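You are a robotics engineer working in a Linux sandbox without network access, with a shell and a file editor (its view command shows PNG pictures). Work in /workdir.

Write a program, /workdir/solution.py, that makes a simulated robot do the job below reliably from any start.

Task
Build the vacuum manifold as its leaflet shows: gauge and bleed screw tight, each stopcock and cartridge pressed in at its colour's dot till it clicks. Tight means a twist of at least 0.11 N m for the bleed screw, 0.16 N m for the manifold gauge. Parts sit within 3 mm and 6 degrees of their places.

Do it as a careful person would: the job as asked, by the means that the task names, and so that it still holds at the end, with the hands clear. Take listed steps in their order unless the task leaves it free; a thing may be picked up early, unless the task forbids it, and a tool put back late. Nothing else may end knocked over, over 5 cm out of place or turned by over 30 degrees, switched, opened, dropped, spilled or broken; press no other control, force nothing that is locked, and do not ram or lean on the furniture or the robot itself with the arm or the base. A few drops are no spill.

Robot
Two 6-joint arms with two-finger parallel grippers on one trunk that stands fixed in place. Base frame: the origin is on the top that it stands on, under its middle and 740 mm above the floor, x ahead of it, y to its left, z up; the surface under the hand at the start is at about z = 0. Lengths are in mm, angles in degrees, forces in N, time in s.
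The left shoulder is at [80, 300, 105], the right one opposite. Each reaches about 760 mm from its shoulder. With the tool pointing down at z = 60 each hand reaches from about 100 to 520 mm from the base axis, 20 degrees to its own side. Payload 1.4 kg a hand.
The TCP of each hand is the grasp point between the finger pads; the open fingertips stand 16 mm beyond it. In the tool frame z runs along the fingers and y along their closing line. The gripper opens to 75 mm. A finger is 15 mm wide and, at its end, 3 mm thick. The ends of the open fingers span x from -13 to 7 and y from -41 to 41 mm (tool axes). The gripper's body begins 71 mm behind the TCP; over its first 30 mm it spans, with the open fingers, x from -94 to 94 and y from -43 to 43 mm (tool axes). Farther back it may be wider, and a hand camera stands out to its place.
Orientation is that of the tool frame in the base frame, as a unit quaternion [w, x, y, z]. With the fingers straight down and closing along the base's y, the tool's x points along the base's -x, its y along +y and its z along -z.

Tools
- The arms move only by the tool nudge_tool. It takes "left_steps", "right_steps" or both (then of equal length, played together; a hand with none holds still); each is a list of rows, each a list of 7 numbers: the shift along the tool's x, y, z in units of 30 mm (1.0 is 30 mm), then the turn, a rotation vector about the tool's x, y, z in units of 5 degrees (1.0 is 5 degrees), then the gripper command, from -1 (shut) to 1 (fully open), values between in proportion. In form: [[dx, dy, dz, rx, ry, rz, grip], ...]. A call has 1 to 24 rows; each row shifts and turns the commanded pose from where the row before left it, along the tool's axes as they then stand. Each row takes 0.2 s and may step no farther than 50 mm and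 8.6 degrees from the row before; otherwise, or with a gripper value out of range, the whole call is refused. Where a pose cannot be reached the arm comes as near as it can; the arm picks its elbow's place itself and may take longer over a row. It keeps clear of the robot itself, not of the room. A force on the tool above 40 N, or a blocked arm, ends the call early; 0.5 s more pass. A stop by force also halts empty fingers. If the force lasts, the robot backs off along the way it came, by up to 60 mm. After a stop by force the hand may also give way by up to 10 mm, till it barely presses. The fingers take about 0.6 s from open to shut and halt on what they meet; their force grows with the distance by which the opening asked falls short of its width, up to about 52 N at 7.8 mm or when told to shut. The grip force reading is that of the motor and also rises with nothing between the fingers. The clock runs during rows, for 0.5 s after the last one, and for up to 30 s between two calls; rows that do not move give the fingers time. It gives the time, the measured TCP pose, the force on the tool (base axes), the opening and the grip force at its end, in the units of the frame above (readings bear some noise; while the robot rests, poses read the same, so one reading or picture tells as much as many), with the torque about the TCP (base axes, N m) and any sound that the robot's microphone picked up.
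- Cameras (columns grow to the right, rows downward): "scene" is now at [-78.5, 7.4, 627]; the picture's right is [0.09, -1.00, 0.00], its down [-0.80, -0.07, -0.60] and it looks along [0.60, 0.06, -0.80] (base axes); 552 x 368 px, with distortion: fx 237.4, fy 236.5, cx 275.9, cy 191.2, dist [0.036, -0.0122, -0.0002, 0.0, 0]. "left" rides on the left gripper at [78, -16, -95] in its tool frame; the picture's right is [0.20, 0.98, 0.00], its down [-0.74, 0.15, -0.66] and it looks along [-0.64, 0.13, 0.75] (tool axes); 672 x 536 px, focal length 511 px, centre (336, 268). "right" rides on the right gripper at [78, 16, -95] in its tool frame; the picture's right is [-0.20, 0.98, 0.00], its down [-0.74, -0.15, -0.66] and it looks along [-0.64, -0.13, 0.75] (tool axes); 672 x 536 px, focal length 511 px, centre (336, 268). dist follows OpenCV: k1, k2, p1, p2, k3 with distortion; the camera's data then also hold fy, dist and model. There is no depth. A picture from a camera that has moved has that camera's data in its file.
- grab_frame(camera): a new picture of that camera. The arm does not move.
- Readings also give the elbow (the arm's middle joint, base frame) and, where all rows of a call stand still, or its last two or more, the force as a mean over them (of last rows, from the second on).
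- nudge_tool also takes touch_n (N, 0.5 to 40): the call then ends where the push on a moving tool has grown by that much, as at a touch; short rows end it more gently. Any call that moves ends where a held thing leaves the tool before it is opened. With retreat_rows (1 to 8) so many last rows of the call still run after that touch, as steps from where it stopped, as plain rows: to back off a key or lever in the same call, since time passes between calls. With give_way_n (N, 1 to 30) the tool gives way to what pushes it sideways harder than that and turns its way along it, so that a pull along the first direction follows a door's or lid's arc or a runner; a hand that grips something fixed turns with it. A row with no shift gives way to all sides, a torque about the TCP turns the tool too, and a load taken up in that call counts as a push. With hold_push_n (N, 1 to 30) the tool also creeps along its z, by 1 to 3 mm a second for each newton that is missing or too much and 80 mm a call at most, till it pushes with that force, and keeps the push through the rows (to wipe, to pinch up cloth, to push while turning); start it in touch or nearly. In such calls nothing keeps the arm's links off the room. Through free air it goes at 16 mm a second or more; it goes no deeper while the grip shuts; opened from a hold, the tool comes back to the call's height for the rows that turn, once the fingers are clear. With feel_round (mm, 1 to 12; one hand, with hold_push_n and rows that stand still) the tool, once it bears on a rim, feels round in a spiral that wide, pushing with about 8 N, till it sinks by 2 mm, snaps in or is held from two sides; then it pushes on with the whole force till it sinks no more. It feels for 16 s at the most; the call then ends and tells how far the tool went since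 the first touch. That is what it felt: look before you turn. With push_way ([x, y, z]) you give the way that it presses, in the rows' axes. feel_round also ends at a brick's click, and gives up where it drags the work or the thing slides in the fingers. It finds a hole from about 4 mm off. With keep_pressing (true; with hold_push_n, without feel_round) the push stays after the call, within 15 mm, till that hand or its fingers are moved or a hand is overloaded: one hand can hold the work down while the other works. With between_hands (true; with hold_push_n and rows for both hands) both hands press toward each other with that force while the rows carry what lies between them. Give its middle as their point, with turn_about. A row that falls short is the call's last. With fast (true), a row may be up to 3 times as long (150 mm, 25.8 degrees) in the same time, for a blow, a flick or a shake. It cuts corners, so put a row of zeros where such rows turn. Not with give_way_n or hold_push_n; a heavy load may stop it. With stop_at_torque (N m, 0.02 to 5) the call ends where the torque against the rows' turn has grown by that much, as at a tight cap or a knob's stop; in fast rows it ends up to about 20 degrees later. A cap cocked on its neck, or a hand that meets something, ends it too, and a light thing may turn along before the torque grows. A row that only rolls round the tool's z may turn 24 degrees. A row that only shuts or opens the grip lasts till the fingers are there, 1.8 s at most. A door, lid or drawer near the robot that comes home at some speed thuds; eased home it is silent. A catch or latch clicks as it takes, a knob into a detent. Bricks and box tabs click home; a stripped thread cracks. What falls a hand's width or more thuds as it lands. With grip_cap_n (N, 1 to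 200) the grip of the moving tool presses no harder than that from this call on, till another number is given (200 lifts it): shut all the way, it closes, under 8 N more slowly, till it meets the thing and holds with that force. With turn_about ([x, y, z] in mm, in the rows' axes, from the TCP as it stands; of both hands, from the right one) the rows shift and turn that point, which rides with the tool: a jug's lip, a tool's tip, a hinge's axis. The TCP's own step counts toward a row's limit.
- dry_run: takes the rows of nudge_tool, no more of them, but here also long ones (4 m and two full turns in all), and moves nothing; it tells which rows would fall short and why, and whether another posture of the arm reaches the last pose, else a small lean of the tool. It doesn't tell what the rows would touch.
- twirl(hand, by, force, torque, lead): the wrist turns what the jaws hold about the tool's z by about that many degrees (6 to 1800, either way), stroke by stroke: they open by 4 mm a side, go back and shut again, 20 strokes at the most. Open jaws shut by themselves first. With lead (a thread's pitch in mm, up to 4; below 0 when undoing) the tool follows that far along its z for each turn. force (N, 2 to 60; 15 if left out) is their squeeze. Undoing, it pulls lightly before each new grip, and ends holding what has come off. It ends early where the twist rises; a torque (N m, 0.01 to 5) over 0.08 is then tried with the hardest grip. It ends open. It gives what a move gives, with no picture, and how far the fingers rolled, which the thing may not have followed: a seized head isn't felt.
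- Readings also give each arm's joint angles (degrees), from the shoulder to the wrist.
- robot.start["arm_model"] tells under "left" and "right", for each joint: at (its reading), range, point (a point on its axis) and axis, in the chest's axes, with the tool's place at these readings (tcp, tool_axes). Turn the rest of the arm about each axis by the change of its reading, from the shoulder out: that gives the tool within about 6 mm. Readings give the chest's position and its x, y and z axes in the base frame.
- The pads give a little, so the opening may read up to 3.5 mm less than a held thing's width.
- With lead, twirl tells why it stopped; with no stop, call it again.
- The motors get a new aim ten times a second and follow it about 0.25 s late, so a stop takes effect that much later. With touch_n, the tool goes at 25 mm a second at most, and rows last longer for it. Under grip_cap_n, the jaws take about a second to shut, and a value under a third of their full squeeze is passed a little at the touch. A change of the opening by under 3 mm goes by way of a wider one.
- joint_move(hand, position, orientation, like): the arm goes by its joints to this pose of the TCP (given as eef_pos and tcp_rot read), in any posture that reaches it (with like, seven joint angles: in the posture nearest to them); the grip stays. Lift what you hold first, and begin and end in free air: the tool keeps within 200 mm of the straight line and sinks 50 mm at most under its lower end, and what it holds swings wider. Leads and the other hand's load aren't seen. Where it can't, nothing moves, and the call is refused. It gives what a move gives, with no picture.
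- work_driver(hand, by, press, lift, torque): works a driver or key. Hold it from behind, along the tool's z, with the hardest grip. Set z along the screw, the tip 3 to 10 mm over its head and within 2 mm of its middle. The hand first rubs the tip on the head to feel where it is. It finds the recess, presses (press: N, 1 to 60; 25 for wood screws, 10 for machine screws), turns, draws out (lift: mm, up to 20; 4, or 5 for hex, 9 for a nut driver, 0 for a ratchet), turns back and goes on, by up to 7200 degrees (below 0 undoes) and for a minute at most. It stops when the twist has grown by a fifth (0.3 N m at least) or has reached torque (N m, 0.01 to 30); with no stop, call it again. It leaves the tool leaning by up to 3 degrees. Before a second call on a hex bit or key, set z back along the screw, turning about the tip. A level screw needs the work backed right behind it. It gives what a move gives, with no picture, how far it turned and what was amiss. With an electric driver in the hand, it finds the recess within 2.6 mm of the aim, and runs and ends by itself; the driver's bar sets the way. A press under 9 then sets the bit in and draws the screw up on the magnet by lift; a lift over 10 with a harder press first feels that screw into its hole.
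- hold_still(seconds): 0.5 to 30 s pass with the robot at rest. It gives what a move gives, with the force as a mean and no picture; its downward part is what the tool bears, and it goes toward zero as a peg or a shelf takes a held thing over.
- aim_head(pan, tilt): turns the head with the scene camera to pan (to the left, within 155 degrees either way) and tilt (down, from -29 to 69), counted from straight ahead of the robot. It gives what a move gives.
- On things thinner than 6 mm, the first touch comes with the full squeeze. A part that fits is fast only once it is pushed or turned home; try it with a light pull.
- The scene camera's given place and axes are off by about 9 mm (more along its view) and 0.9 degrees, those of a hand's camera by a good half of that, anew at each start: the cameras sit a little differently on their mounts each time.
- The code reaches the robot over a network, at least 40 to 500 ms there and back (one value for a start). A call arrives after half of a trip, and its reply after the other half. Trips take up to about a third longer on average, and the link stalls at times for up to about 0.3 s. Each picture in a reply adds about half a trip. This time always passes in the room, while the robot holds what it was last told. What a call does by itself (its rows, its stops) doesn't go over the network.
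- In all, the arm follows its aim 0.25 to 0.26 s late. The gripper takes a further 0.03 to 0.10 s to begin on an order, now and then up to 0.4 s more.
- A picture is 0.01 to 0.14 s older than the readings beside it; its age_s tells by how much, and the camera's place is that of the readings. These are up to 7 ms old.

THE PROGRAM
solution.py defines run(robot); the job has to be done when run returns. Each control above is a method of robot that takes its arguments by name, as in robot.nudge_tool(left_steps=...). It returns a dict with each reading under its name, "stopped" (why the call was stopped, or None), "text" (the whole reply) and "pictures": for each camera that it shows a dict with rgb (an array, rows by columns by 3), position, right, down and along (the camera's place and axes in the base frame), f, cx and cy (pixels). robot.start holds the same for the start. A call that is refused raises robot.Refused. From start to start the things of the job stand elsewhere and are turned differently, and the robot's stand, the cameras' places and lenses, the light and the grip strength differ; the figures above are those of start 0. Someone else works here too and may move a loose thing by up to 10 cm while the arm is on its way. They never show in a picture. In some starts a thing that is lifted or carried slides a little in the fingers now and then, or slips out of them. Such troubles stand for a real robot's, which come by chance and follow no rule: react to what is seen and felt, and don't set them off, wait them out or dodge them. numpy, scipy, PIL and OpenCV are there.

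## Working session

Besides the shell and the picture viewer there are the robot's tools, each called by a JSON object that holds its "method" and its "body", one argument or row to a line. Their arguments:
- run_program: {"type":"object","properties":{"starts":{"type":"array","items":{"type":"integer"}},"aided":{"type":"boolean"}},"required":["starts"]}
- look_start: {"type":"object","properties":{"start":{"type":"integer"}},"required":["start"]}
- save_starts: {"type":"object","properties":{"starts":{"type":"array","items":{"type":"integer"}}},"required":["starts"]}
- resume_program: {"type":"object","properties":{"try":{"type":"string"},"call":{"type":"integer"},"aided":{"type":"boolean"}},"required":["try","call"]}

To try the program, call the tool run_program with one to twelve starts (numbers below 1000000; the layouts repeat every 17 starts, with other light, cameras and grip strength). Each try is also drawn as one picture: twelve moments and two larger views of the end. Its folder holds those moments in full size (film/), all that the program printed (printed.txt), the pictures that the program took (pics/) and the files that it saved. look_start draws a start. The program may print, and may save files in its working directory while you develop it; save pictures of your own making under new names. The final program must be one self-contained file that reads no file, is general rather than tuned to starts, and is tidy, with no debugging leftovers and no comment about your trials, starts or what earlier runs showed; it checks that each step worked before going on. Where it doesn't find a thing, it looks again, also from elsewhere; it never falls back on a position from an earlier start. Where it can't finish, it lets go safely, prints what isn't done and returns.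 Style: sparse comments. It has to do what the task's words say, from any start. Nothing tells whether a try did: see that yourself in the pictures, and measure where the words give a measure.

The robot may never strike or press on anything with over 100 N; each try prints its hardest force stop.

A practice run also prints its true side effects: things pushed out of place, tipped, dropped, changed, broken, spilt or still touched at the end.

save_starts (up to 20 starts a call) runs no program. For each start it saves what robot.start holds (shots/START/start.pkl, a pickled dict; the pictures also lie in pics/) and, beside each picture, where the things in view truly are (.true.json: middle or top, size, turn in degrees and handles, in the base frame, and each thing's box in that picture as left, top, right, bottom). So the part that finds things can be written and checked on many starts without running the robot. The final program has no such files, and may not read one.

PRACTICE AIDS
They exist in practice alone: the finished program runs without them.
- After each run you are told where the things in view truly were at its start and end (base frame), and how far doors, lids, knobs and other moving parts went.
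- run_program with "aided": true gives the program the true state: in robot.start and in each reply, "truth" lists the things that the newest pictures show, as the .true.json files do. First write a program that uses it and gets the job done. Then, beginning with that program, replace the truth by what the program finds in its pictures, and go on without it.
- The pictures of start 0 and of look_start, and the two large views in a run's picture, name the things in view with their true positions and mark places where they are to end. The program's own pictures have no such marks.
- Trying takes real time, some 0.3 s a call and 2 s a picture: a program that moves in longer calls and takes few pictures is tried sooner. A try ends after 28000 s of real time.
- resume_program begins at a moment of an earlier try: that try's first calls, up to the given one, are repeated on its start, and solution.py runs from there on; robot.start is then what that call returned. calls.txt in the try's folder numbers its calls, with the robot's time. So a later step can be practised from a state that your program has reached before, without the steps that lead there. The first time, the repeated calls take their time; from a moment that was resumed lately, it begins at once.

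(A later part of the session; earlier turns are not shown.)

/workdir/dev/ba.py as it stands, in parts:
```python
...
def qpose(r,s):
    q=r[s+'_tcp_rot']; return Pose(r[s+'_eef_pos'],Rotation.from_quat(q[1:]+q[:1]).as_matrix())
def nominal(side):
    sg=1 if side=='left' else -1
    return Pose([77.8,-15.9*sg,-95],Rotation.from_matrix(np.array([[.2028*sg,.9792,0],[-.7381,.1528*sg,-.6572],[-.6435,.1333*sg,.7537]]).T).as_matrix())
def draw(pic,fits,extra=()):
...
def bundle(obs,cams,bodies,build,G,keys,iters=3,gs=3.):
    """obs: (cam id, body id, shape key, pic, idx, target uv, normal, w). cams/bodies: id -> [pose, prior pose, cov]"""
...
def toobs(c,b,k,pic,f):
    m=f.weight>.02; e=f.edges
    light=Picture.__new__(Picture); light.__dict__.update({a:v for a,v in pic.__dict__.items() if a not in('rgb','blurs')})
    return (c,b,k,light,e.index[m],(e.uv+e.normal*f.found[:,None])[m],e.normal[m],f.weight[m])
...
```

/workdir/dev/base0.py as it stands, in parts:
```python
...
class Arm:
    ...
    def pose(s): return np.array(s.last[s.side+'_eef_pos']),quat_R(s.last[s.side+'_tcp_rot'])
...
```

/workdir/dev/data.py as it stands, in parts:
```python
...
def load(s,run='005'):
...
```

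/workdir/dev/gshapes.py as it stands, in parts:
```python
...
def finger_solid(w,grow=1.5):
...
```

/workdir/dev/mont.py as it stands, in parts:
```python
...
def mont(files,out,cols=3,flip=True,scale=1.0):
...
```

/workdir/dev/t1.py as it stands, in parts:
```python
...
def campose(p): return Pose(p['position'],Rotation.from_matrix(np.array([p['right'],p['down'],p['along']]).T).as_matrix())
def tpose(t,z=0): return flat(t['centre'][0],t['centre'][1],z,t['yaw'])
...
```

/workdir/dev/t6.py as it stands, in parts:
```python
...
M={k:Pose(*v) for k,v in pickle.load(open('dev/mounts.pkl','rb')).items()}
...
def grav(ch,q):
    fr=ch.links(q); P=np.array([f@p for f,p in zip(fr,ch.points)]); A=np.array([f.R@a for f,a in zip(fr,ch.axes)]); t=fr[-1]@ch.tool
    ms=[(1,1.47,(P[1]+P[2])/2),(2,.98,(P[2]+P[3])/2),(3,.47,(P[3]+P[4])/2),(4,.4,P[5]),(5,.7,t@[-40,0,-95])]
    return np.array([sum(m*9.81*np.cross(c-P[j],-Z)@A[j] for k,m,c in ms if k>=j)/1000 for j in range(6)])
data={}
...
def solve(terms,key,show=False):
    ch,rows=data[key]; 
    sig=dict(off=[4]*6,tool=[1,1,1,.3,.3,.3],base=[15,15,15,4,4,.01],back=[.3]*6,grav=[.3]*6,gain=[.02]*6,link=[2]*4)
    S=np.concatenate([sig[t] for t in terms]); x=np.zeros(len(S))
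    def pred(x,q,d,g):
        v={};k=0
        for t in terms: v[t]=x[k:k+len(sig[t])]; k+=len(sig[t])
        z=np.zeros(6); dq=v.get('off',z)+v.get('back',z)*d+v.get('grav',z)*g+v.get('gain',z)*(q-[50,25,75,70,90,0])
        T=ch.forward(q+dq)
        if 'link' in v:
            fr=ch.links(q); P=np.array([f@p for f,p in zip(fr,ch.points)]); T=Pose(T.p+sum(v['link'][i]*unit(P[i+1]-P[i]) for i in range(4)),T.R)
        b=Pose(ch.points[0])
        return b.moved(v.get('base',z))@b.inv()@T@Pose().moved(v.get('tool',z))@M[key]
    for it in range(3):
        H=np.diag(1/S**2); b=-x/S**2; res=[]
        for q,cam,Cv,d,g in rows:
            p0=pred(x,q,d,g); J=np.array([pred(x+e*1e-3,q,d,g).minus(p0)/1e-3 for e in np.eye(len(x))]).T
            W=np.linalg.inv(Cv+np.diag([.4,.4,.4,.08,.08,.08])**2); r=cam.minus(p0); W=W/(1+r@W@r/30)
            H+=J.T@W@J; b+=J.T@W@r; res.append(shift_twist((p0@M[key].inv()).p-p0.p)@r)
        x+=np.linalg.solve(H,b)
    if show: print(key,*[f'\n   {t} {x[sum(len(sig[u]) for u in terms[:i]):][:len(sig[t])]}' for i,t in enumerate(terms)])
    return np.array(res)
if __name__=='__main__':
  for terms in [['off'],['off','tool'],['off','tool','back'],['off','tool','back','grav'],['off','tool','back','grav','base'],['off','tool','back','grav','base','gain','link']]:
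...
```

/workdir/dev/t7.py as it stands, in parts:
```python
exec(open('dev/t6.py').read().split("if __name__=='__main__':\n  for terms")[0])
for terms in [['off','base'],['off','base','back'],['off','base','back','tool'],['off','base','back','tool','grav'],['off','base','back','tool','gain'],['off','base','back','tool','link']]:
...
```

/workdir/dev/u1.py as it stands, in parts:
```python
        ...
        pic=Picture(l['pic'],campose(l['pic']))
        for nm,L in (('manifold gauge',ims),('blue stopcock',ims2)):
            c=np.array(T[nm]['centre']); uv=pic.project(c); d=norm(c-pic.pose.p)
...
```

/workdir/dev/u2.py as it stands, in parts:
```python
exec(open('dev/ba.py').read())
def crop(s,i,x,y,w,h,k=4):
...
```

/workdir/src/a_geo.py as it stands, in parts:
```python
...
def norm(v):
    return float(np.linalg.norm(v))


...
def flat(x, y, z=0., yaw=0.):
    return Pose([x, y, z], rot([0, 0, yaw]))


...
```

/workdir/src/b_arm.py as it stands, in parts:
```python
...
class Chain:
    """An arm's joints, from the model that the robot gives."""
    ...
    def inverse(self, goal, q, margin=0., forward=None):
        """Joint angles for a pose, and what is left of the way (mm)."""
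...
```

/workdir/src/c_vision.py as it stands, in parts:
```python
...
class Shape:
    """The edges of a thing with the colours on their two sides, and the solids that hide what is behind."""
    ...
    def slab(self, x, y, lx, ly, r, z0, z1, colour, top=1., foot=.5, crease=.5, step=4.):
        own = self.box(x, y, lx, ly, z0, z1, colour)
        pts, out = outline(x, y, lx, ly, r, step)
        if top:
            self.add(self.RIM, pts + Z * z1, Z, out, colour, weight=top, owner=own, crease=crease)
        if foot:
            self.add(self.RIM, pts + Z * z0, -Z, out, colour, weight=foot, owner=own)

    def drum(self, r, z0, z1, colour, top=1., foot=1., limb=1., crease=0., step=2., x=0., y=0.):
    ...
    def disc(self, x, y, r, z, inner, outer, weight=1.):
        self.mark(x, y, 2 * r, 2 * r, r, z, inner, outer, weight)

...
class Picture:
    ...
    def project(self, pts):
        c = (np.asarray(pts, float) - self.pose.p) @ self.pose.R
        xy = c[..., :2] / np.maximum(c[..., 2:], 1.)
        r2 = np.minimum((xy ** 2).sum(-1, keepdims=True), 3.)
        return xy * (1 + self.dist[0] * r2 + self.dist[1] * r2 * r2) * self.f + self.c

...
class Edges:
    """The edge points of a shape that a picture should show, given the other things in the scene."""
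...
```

View /workdir/v/a.png

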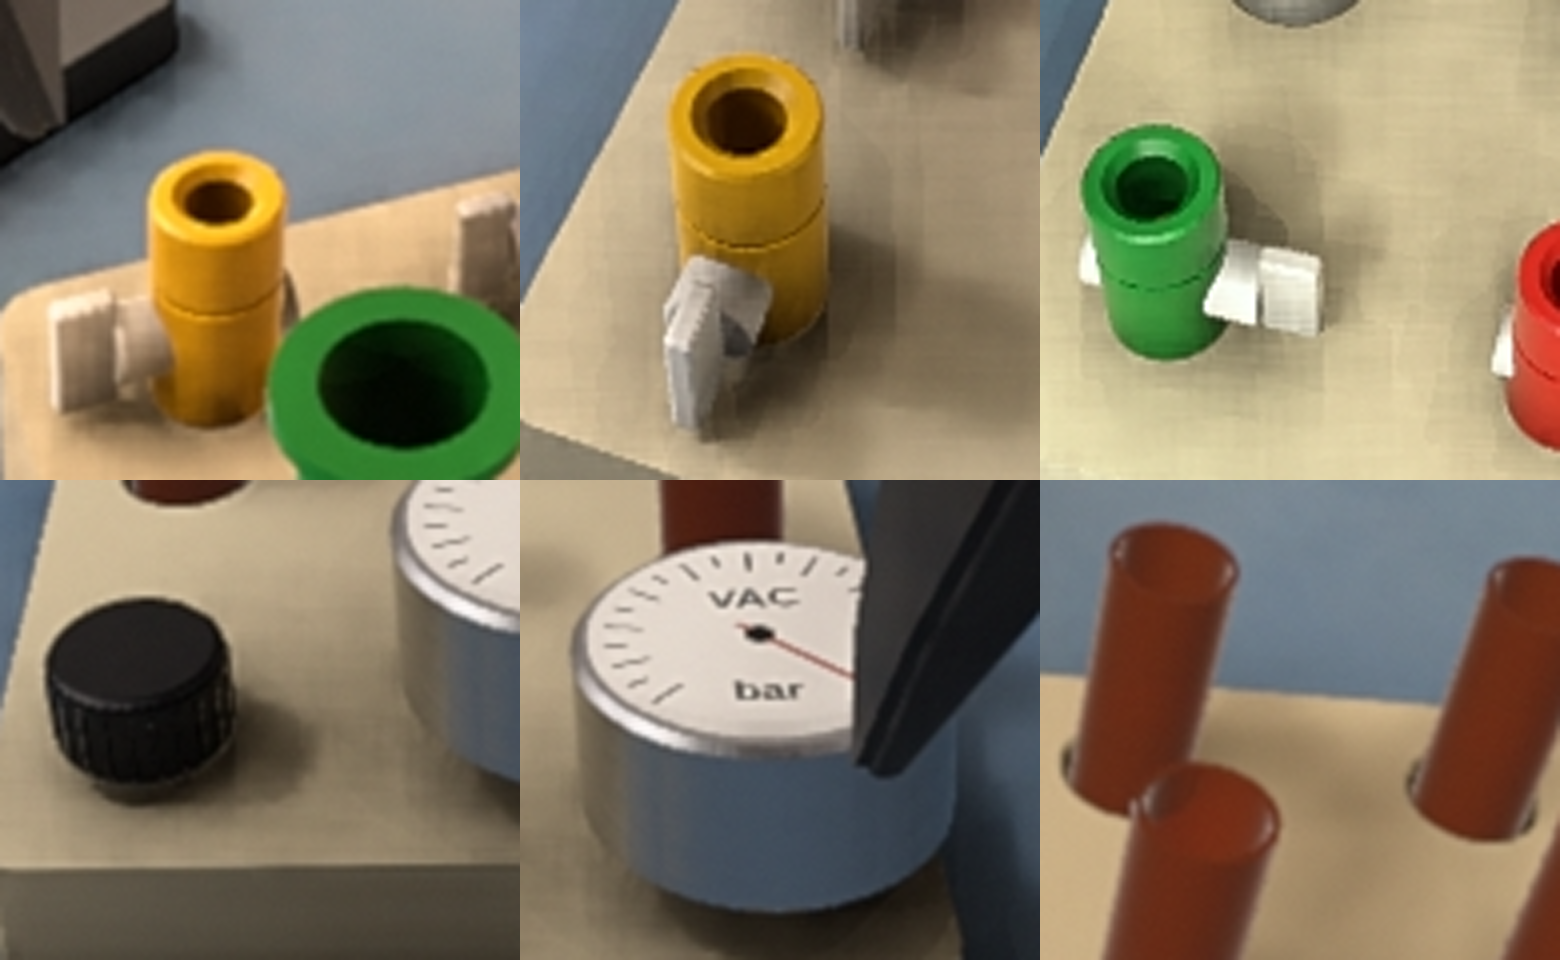

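```bash
cd /workdir && cat > dev/u3.py <<'E'
exec(open('dev/t6.py').read().split("if __name__")[0].replace("return np.array(res)","return lambda q,d:pred(x,q,d,grav(ch,q))"))
G.update(dict(Lw=90,Ll=160,Lh=22,Lcy=-8,Lx=26,Ly2=48,Ly0=-64,vr=9,vz=59,sr=11,sz1=38,sz0=27,gr=21,gz1=54,gz0=33,gd=19,
  Rw=84,Rl=170,Rh=24,Rcx=0,Rcy=0,Rx=24,Rp=44,cr=7,cz=54,ch=3.2,chz=1.2,kr=8,kf=10.5,kz=75,kz0=73,kw=30,kh=6.5))
SILVER=(120,130,145)
def left_shape(g):
    s=Shape(); s.slab(0,g['Lcy'],g['Lw'],g['Ll'],5,0,g['Lh'],BEIGE,foot=0)
    for x in(-g['Lx'],g['Lx']):
        for y in (0,g['Ly2']): s.drum(g['vr'],g['Lh']+1,g['vz'],AMBER,foot=0,x=x,y=y)
    s.drum(g['sr'],g['sz0'],g['sz1'],(30,30,30),x=-g['Lx'],y=g['Ly0'])
    s.drum(g['gr'],g['gz0'],g['gz1'],SILVER,x=g['Lx'],y=g['Ly0'],top=0)
    s.disc(g['Lx'],g['Ly0'],g['gd'],g['gz1'],WHITE,SILVER)
    return s
def right_shape(g):
    s=Shape(); s.slab(g['Rcx'],g['Rcy'],g['Rw'],g['Rl'],5,0,g['Rh'],BEIGE,foot=0)
    for i,(a,b) in enumerate(zip('yellow blue red green'.split(),'green red blue yellow'.split())):
        y=(i-1.5)*g['Rp']; c=np.array(COLOURS[a]); d=np.array(COLOURS[b]); x=g['Rx']
        s.drum(g['cr'],g['Rh'],g['cz'],c,x=-x,y=y); s.disc(-x,y,g['ch'],g['cz']-g['chz'],c*.3,c)
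        s.box(-x,y-11,6,12,28,41,WHITE)
        s.drum(g['kr'],g['kw'],g['kz0'],d,top=0,x=x,y=y); s.drum(g['kf'],g['kz0'],g['kz'],d,limb=0,x=x,y=y); s.disc(x,y,g['kh'],g['kz'],d*.3,d)
    return s
B={'L':left_shape,'R':right_shape}; rng=np.random.default_rng(0); FS=finger_solid(75)
cams={};bodies={};pics=[]
for s in [0,3,7,10]:
    D,P=load(s); T={t['name']:t for t in D['start']['truth']}
    g=T['manifold gauge']; L=tpose(g)@flat(-26,64); r=T['blue stopcock']; R=tpose(r)@flat(24,22+4.5)
    for k,po in (('L',L),('R',R)): bodies[(s,k)]=[po,po,np.diag([1,1,.01,.01,.01,.4])**2]
    for side,k in (('left','L'),('right','R')):
        pr=solve(['off','tool','back','grav','base'],(s,side)); ch=data[(s,side)][0]
        for i,l in enumerate(P):
            if l['side']!=side or i%36<4: continue
            q,_=ch.inverse(campose(l['pic'])@nominal(side).inv(),l['q']); cam=pr(q,np.zeros(6))
            pic=Picture(l['pic'],cam)
            if Edges(pic,B[k](G),bodies[(s,k)][0],[(FS,cam@M[(s,side)].inv())]).n>350: pics.append((s,i,side,k,pic)); cams[(s,i)]=[cam,cam,np.diag([1,1,1,.2,.2,.2])**2]
print(len(pics))
keys='Lw Ll Lh Lcy Lx Ly2 Ly0 vr vz sr sz1 sz0 gr gz1 gz0 gd Rw Rl Rh Rcx Rcy Rx Rp cr cz ch chz kr kf kz kz0 kw kh'.split()
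for rnd in range(4):
    obs=[];ims=[];S={k:b(G) for k,b in B.items()}
    for s,i,side,k,pic in pics:
        pic.pose=cams[(s,i)][0]
        f=fit(pic,S[k],bodies[(s,k)][0],np.diag([2,2,2,.5,.5,.7])**2/(1+rnd*3),[(FS,pic.pose@M[(s,side)].inv())],rng)
        if f is None or f.share<.35: print('bad',s,i,f and f.share); continue
        obs.append(toobs((s,i),(s,k),k,pic,f))
        if s==3 and i in(13,23,58,68): ims.append(draw(pic,[f]))
    bundle(obs,cams,bodies,lambda k,g:B[k](g),G,keys)
mont(ims,'v/a.png',2,True,.55)
E
time python dev/u3.py
```

```text
55
rms 1.195100918543319 {'Lw': '91.45(0.15)', 'Ll': '156.13(0.49)', 'Lh': '22.00(3.00)', 'Lcy': '-10.14(0.24)', 'Lx': '26.03(0.04)', 'Ly2': '47.83(0.09)', 'Ly0': '-63.88(0.10)', 'vr': '8.53(0.02)', 'vz': '58.84(0.11)', 'sr': '10.99(0.04)', 'sz1': '36.56(0.16)', 'sz0': '26.53(0.15)', 'gr': '20.87(0.06)', 'gz1': '54.07(0.11)', 'gz0': '32.56(0.24)', 'gd': '19.08(0.04)', 'Rw': '84.00(3.00)', 'Rl': '171.05(0.31)', 'Rh': '24.00(3.00)', 'Rcx': '0.91(0.19)', 'Rcy': '0.36(0.15)', 'Rx': '24.01(0.03)', 'Rp': '44.09(0.04)', 'cr': '6.69(0.02)', 'cz': '52.85(0.13)', 'ch': '3.42(0.03)', 'chz': '0.96(0.10)', 'kr': '7.73(0.02)', 'kf': '10.36(0.02)', 'kz': '74.43(0.12)', 'kz0': '72.30(0.14)', 'kw': '32.09(0.29)', 'kh': '6.60(0.02)'}
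rms 0.5245472653272311 {'Lw': '92.15(0.18)', 'Ll': '156.12(0.31)', 'Lh': '21.58(0.43)', 'Lcy': '-10.22(0.08)', 'Lx': '26.04(0.05)', 'Ly2': '47.89(0.10)', 'Ly0': '-64.02(0.13)', 'vr': '8.40(0.02)', 'vz': '58.64(0.38)', 'sr': '11.01(0.04)', 'sz1': '36.24(0.40)', 'sz0': '26.31(0.42)', 'gr': '20.88(0.06)', 'gz1': '54.00(0.37)', 'gz0': '32.37(0.44)', 'gd': '19.08(0.04)', 'Rw': '84.00(3.00)', 'Rl': '171.46(0.39)', 'Rh': '25.37(0.40)', 'Rcx': '1.35(0.12)', 'Rcy': '0.37(0.14)', 'Rx': '24.01(0.04)', 'Rp': '44.06(0.07)', 'cr': '6.55(0.02)', 'cz': '53.22(0.33)', 'ch': '3.45(0.02)', 'chz': '0.92(0.05)', 'kr': '7.64(0.02)', 'kf': '10.33(0.02)', 'kz': '74.72(0.30)', 'kz0': '72.59(0.31)', 'kw': '34.06(0.38)', 'kh': '6.61(0.02)'}
rms 0.39698136621828545 {'Lw': '92.24(0.18)', 'Ll': '156.11(0.31)', 'Lh': '21.58(0.43)', 'Lcy': '-10.25(0.07)', 'Lx': '26.03(0.05)', 'Ly2': '47.88(0.10)', 'Ly0': '-64.07(0.12)', 'vr': '8.36(0.02)', 'vz': '58.67(0.37)', 'sr': '11.00(0.04)', 'sz1': '36.28(0.40)', 'sz0': '26.33(0.42)', 'gr': '20.87(0.06)', 'gz1': '54.07(0.37)', 'gz0': '32.43(0.43)', 'gd': '19.08(0.04)', 'Rw': '84.00(3.00)', 'Rl': '172.10(0.32)', 'Rh': '26.86(0.37)', 'Rcx': '1.70(0.09)', 'Rcy': '0.26(0.09)', 'Rx': '24.02(0.04)', 'Rp': '44.05(0.07)', 'cr': '6.51(0.01)', 'cz': '53.37(0.32)', 'ch': '3.45(0.02)', 'chz': '0.93(0.04)', 'kr': '7.61(0.01)', 'kf': '10.33(0.02)', 'kz': '74.84(0.29)', 'kz0': '72.72(0.30)', 'kw': '34.66(0.35)', 'kh': '6.62(0.02)'}
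rms 0.3818092896016103 {'Lw': '92.25(0.18)', 'Ll': '156.13(0.31)', 'Lh': '21.58(0.43)', 'Lcy': '-10.27(0.07)', 'Lx': '26.03(0.05)', 'Ly2': '47.87(0.10)', 'Ly0': '-64.08(0.12)', 'vr': '8.35(0.02)', 'vz': '58.69(0.37)', 'sr': '11.00(0.04)', 'sz1': '36.30(0.40)', 'sz0': '26.35(0.41)', 'gr': '20.87(0.06)', 'gz1': '54.09(0.37)', 'gz0': '32.45(0.43)', 'gd': '19.08(0.04)', 'Rw': '84.00(3.00)', 'Rl': '172.19(0.28)', 'Rh': '27.79(0.36)', 'Rcx': '2.01(0.08)', 'Rcy': '0.06(0.04)', 'Rx': '24.01(0.04)', 'Rp': '44.02(0.07)', 'cr': '6.50(0.01)', 'cz': '53.52(0.32)', 'ch': '3.45(0.02)', 'chz': '0.93(0.04)', 'kr': '7.60(0.01)', 'kf': '10.32(0.02)', 'kz': '74.96(0.29)', 'kz0': '72.85(0.29)', 'kw': '34.85(0.35)', 'kh': '6.62(0.02)'}
real	1m20.626s
user	1m26.877s
sys	0m3.188s
```

View /workdir/v/a.png

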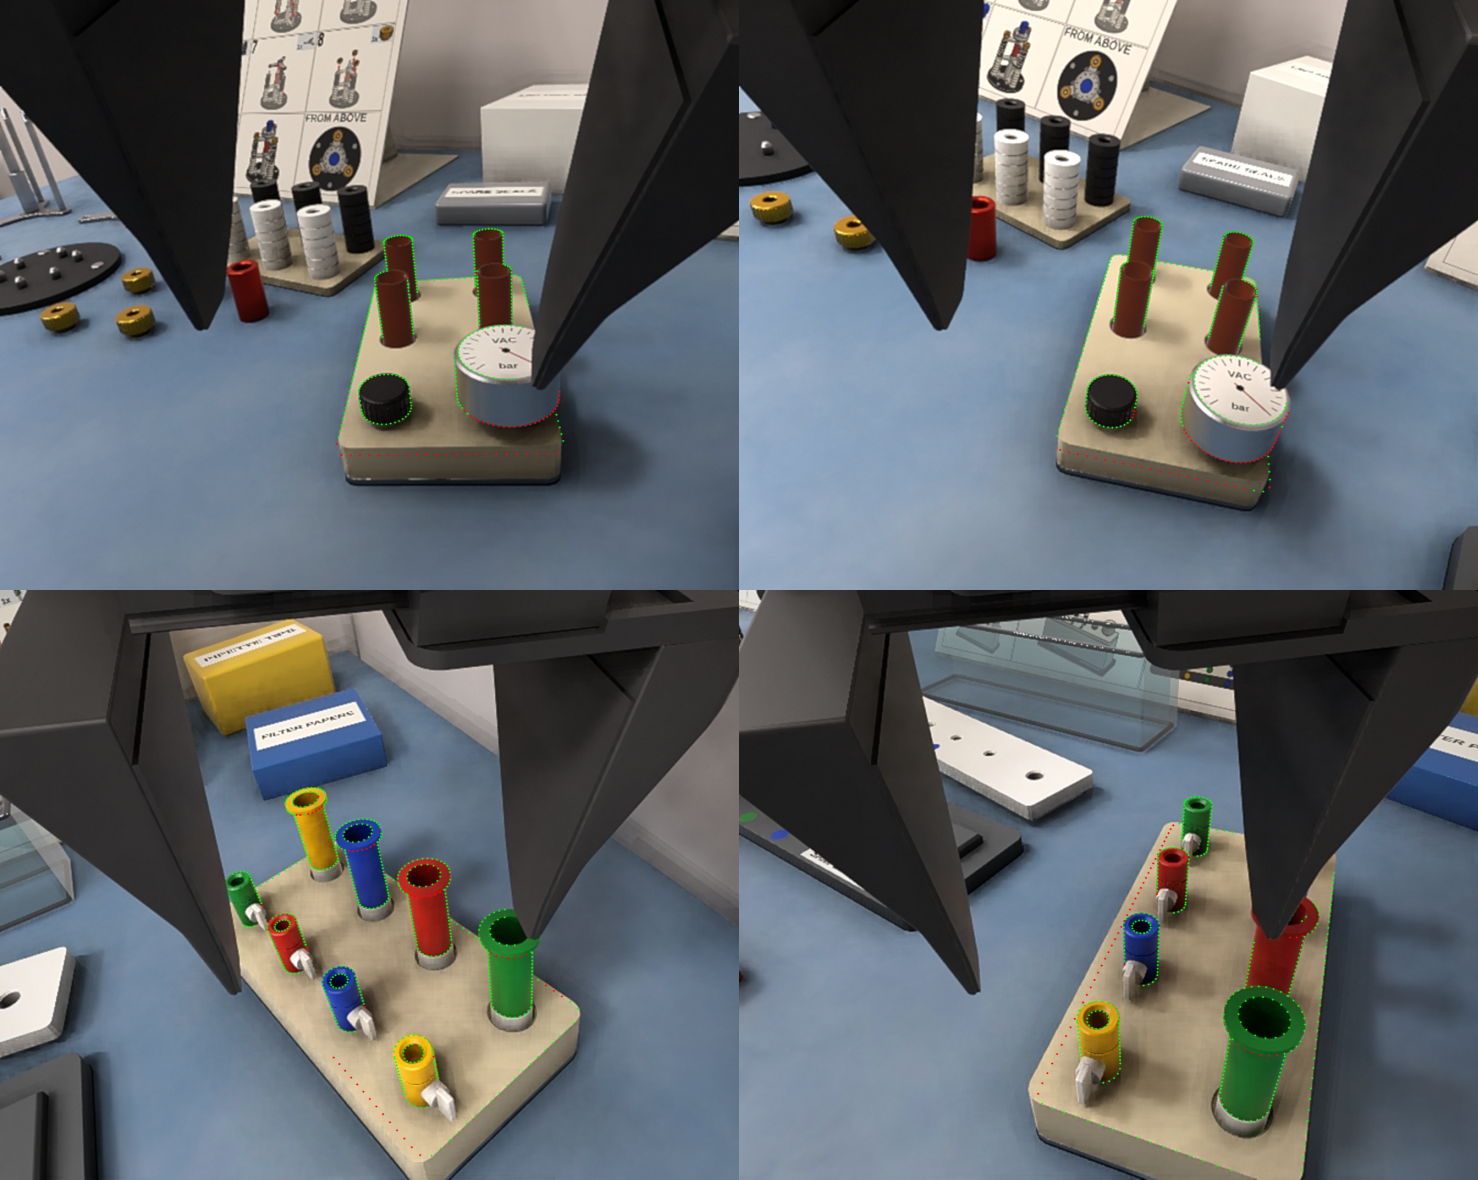

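```bash
cd /workdir && sed -i 's/Lw=90,Ll=160,Lh=22,Lcy=-8/Lw=92,Ll=152,Lh=22,Lcy=-8/; s/Rw=84,Rl=170,Rh=24/Rw=88.3,Rl=172.3,Rh=28/; s/vr=9,/vr=8.4,/; s/cr=7,cz=54/cr=6.5,cz=53.6/; s/kr=8,/kr=7.6,/; s/kw=30/kw=35/; s/sz1=38,sz0=27/sz1=36.5,sz0=26.5/; s/range(4):\n    obs/X/' dev/u3.py && sed -i 's/for rnd in range(4)/for rnd in range(2)/' dev/u3.py && python dev/u3.py | tail -1
cat > dev/u4.py <<'E'
exec(open('dev/ba.py').read())
ims=[]
for s in [0,3,7,10]:
    D,P=load(s); n=0
    for i,l in enumerate(P):
        T={t['name']:t for t in l['truth']}
        if 'manifold chamber' not in T or i%36<4: continue
        pic=Picture(l['pic'],campose(l['pic'])); c=np.array(T['manifold chamber']['centre']); uv=pic.project(c)
        if 220<uv[0]<450 and 100<uv[1]<400 and norm(c-pic.pose.p)<330 and n<2:
            a=pic.rgb.astype(np.uint8)[::-1,::-1,::-1].copy(); cv2.putText(a,f'{s} {i}',(10,30),0,1,(0,255,255),2); ims.append(a); n+=1
mont(ims[:6],'v/a.png',3,False,.85)
E
python dev/u4.py
```

```text
rms 0.3511833240733978 {'Lw': '92.00(3.00)', 'Ll': '151.61(0.13)', 'Lh': '21.95(0.26)', 'Lcy': '-8.12(0.06)', 'Lx': '25.96(0.02)', 'Ly2': '47.79(0.05)', 'Ly0': '-63.94(0.06)', 'vr': '8.33(0.01)', 'vz': '58.99(0.25)', 'sr': '10.97(0.03)', 'sz1': '36.67(0.25)', 'sz0': '26.72(0.26)', 'gr': '20.86(0.04)', 'gz1': '54.42(0.24)', 'gz0': '32.93(0.29)', 'gd': '19.02(0.02)', 'Rw': '88.21(0.16)', 'Rl': '172.25(0.30)', 'Rh': '27.72(0.38)', 'Rcx': '0.06(0.02)', 'Rcy': '0.01(0.04)', 'Rx': '24.03(0.04)', 'Rp': '44.06(0.08)', 'cr': '6.51(0.01)', 'cz': '53.37(0.34)', 'ch': '3.48(0.02)', 'chz': '1.00(0.05)', 'kr': '7.60(0.02)', 'kf': '10.34(0.02)', 'kz': '74.84(0.30)', 'kz0': '72.71(0.31)', 'kw': '34.68(0.37)', 'kh': '6.62(0.02)'}
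```

View /workdir/v/a.png

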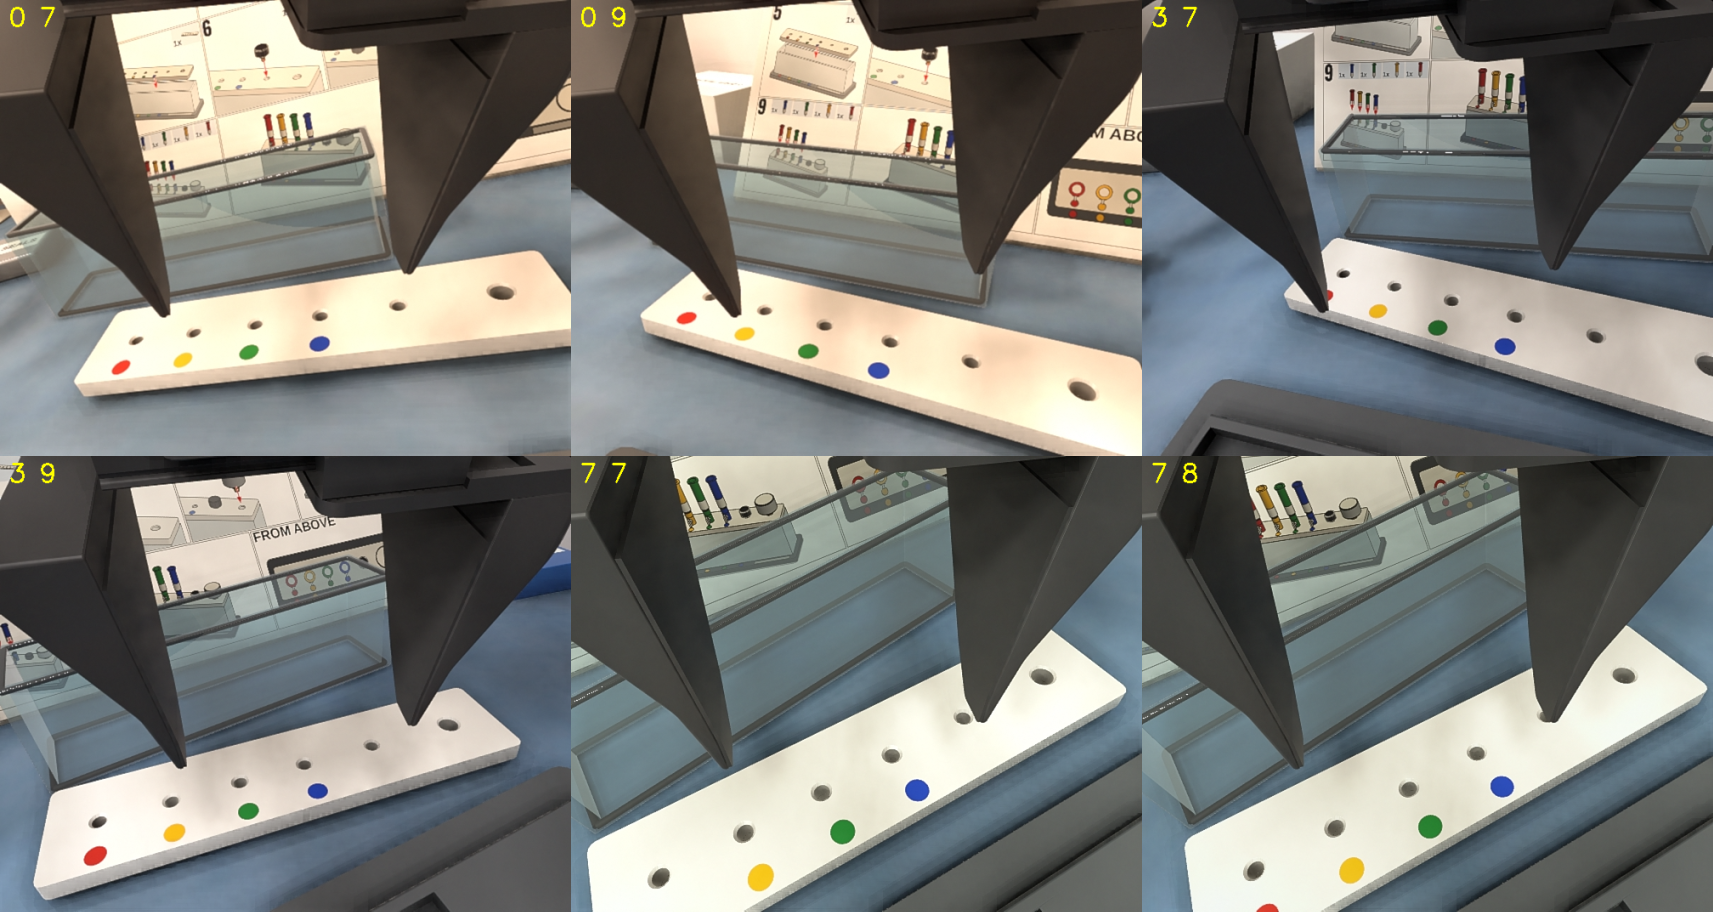

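```bash
cd /workdir && cat > dev/u5.py <<'E'
exec(open('dev/ba.py').read())
D,P=load(3); ch=Chain(D['start'],'right'); print(ch.range.T, ch.points, ch.axes, ch.tool.p)
for s in (3,7):
  D,P=load(s)
  for j in range(6):
    L=[l for l in D['log'] if l['tag']==f'step{j}' and l['side']=='right']
    q=np.array([ch.inverse(qpose(l['r'],'right'),l['qc'])[0] for l in L]); c=np.array([l['qc'] for l in L])
    print(j,'lag',(c-q)[:,j],'others',np.ptp(np.delete(q,j,1),axis=0).max().round(2))
print(L[-1]['r']['text']); print(P[5]['pic']['position'],P[5]['pic']['right'])
E
python dev/u5.py
```

```text
[[-148.  -88.    2.  -88.    2. -118.]
 [ 173.  118.  175.   88.  178.  118.]] [[  60.  -299.9   64. ]
 [  80.  -299.7  104.9]
 [ 197.1 -298.6  341.5]
 [ 448.8 -296.4  358.4]
 [ 486.5 -296.   283.5]
 [ 446.2 -296.1  249.2]] [[ 0.    0.    1.  ]
 [-0.01  1.    0.  ]
 [-0.01  1.    0.  ]
 [-0.01  1.    0.  ]
 [-1.   -0.01  0.02]
 [-0.02  0.01 -1.  ]] [ 399.2 -295.1  119.2]
0 lag [-0.11 -0.05  0.12  0.32  0.32  0.09  0.09 -0.2  -0.35 -0.43 -0.3  -0.43 -0.42] others 0.51
1 lag [ 0.21  0.37  0.62  0.2   0.46  0.21 -0.05 -0.28 -0.54 -0.77 -0.75 -0.95 -0.81] others 0.33
2 lag [ 0.43  0.58  0.69  0.53  0.49  0.24  0.04 -0.06 -0.28 -0.27 -0.15 -0.29 -0.1 ] others 0.36
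3 lag [-0.25  0.21  0.16  0.24  0.31 -0.19 -0.67 -1.01 -0.92 -0.99 -1.17 -1.07 -0.72] others 0.37
4 lag [ 0.06  0.61  0.28  0.65  0.46 -0.05 -0.3  -0.21 -0.71 -0.79 -0.71 -0.59 -0.66] others 0.28
5 lag [ 0.37  0.79  0.47  0.32  0.7   0.18 -0.11 -0.42 -0.22 -0.65 -0.32 -0.1  -0.38] others 0.21
0 lag [0.44 0.62 0.81 0.79 0.84 0.61 0.39 0.22 0.17 0.19 0.12 0.25 0.16] others 0.24
1 lag [ 0.85  0.48  0.74  0.6   0.85  0.5   0.29  0.04 -0.22 -0.48 -0.73 -0.47 -0.7 ] others 0.58
2 lag [ 0.38  0.46  0.64  0.27  0.47  0.24 -0.01 -0.23 -0.28 -0.41 -0.46 -0.44 -0.4 ] others 0.29
3 lag [ 0.27  0.18  0.47  0.56  0.33 -0.08 -0.15 -0.62 -0.75 -0.65 -0.61 -0.67 -0.59] others 0.34
4 lag [ 0.4   0.31  0.46  0.16  0.3  -0.07 -0.34 -0.75 -0.67 -0.59 -0.4  -0.32 -0.24] others 0.49
5 lag [-0.44 -0.03 -0.11 -0.32 -0.42 -0.72 -0.98 -1.25 -0.97 -1.42 -1.2  -1.44 -1.27] others 0.27
t: 205.4
left_eef_pos: [396.3, 295.0, 113.3]
left_tcp_rot: [-0.01, 0.0, 1.0, -0.003]
left_ft_force: [0.1, 0.3, -0.4]
left_wrist_torque: [0.01, 0.0, 0.02]
left_gripper_width: 75.0
left_gripper_force: 0.1
left_joint angles: [0.6, 25.3, 0.0, 76.4, 79.4, 89.6, 0.5]
left_elbow: [192.9, 300.6, 346.7]
right_eef_pos: [347.7, -282.1, 156.2]
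right_tcp_rot: [0.11, 0.008, 0.994, 0.012]
right_ft_force: [-0.7, 0.3, 0.3]
right_wrist_torque: [0.0, -0.03, -0.01]
right_gripper_width: 75.1
right_gripper_force: 0.0
right_joint angles: [2.6, 1.8, 0.0, 94.9, 70.7, 89.3, 3.6]
right_elbow: [88.3, -297.2, 367.7]
right joints allow a turn about the tool's z of: [120.0, -130.0]
chest position: [-0.2, 0.1, 105.1]
chest axes: [[1.0, 0.0, 0.0], [0.0, 1.0, 0.0], [0.0, 0.0, 1.0]]
head pan, tilt: [-4.0, 54.7]
[270.2 -72.2 184. ] [-0.98  0.17 -0.14]
```

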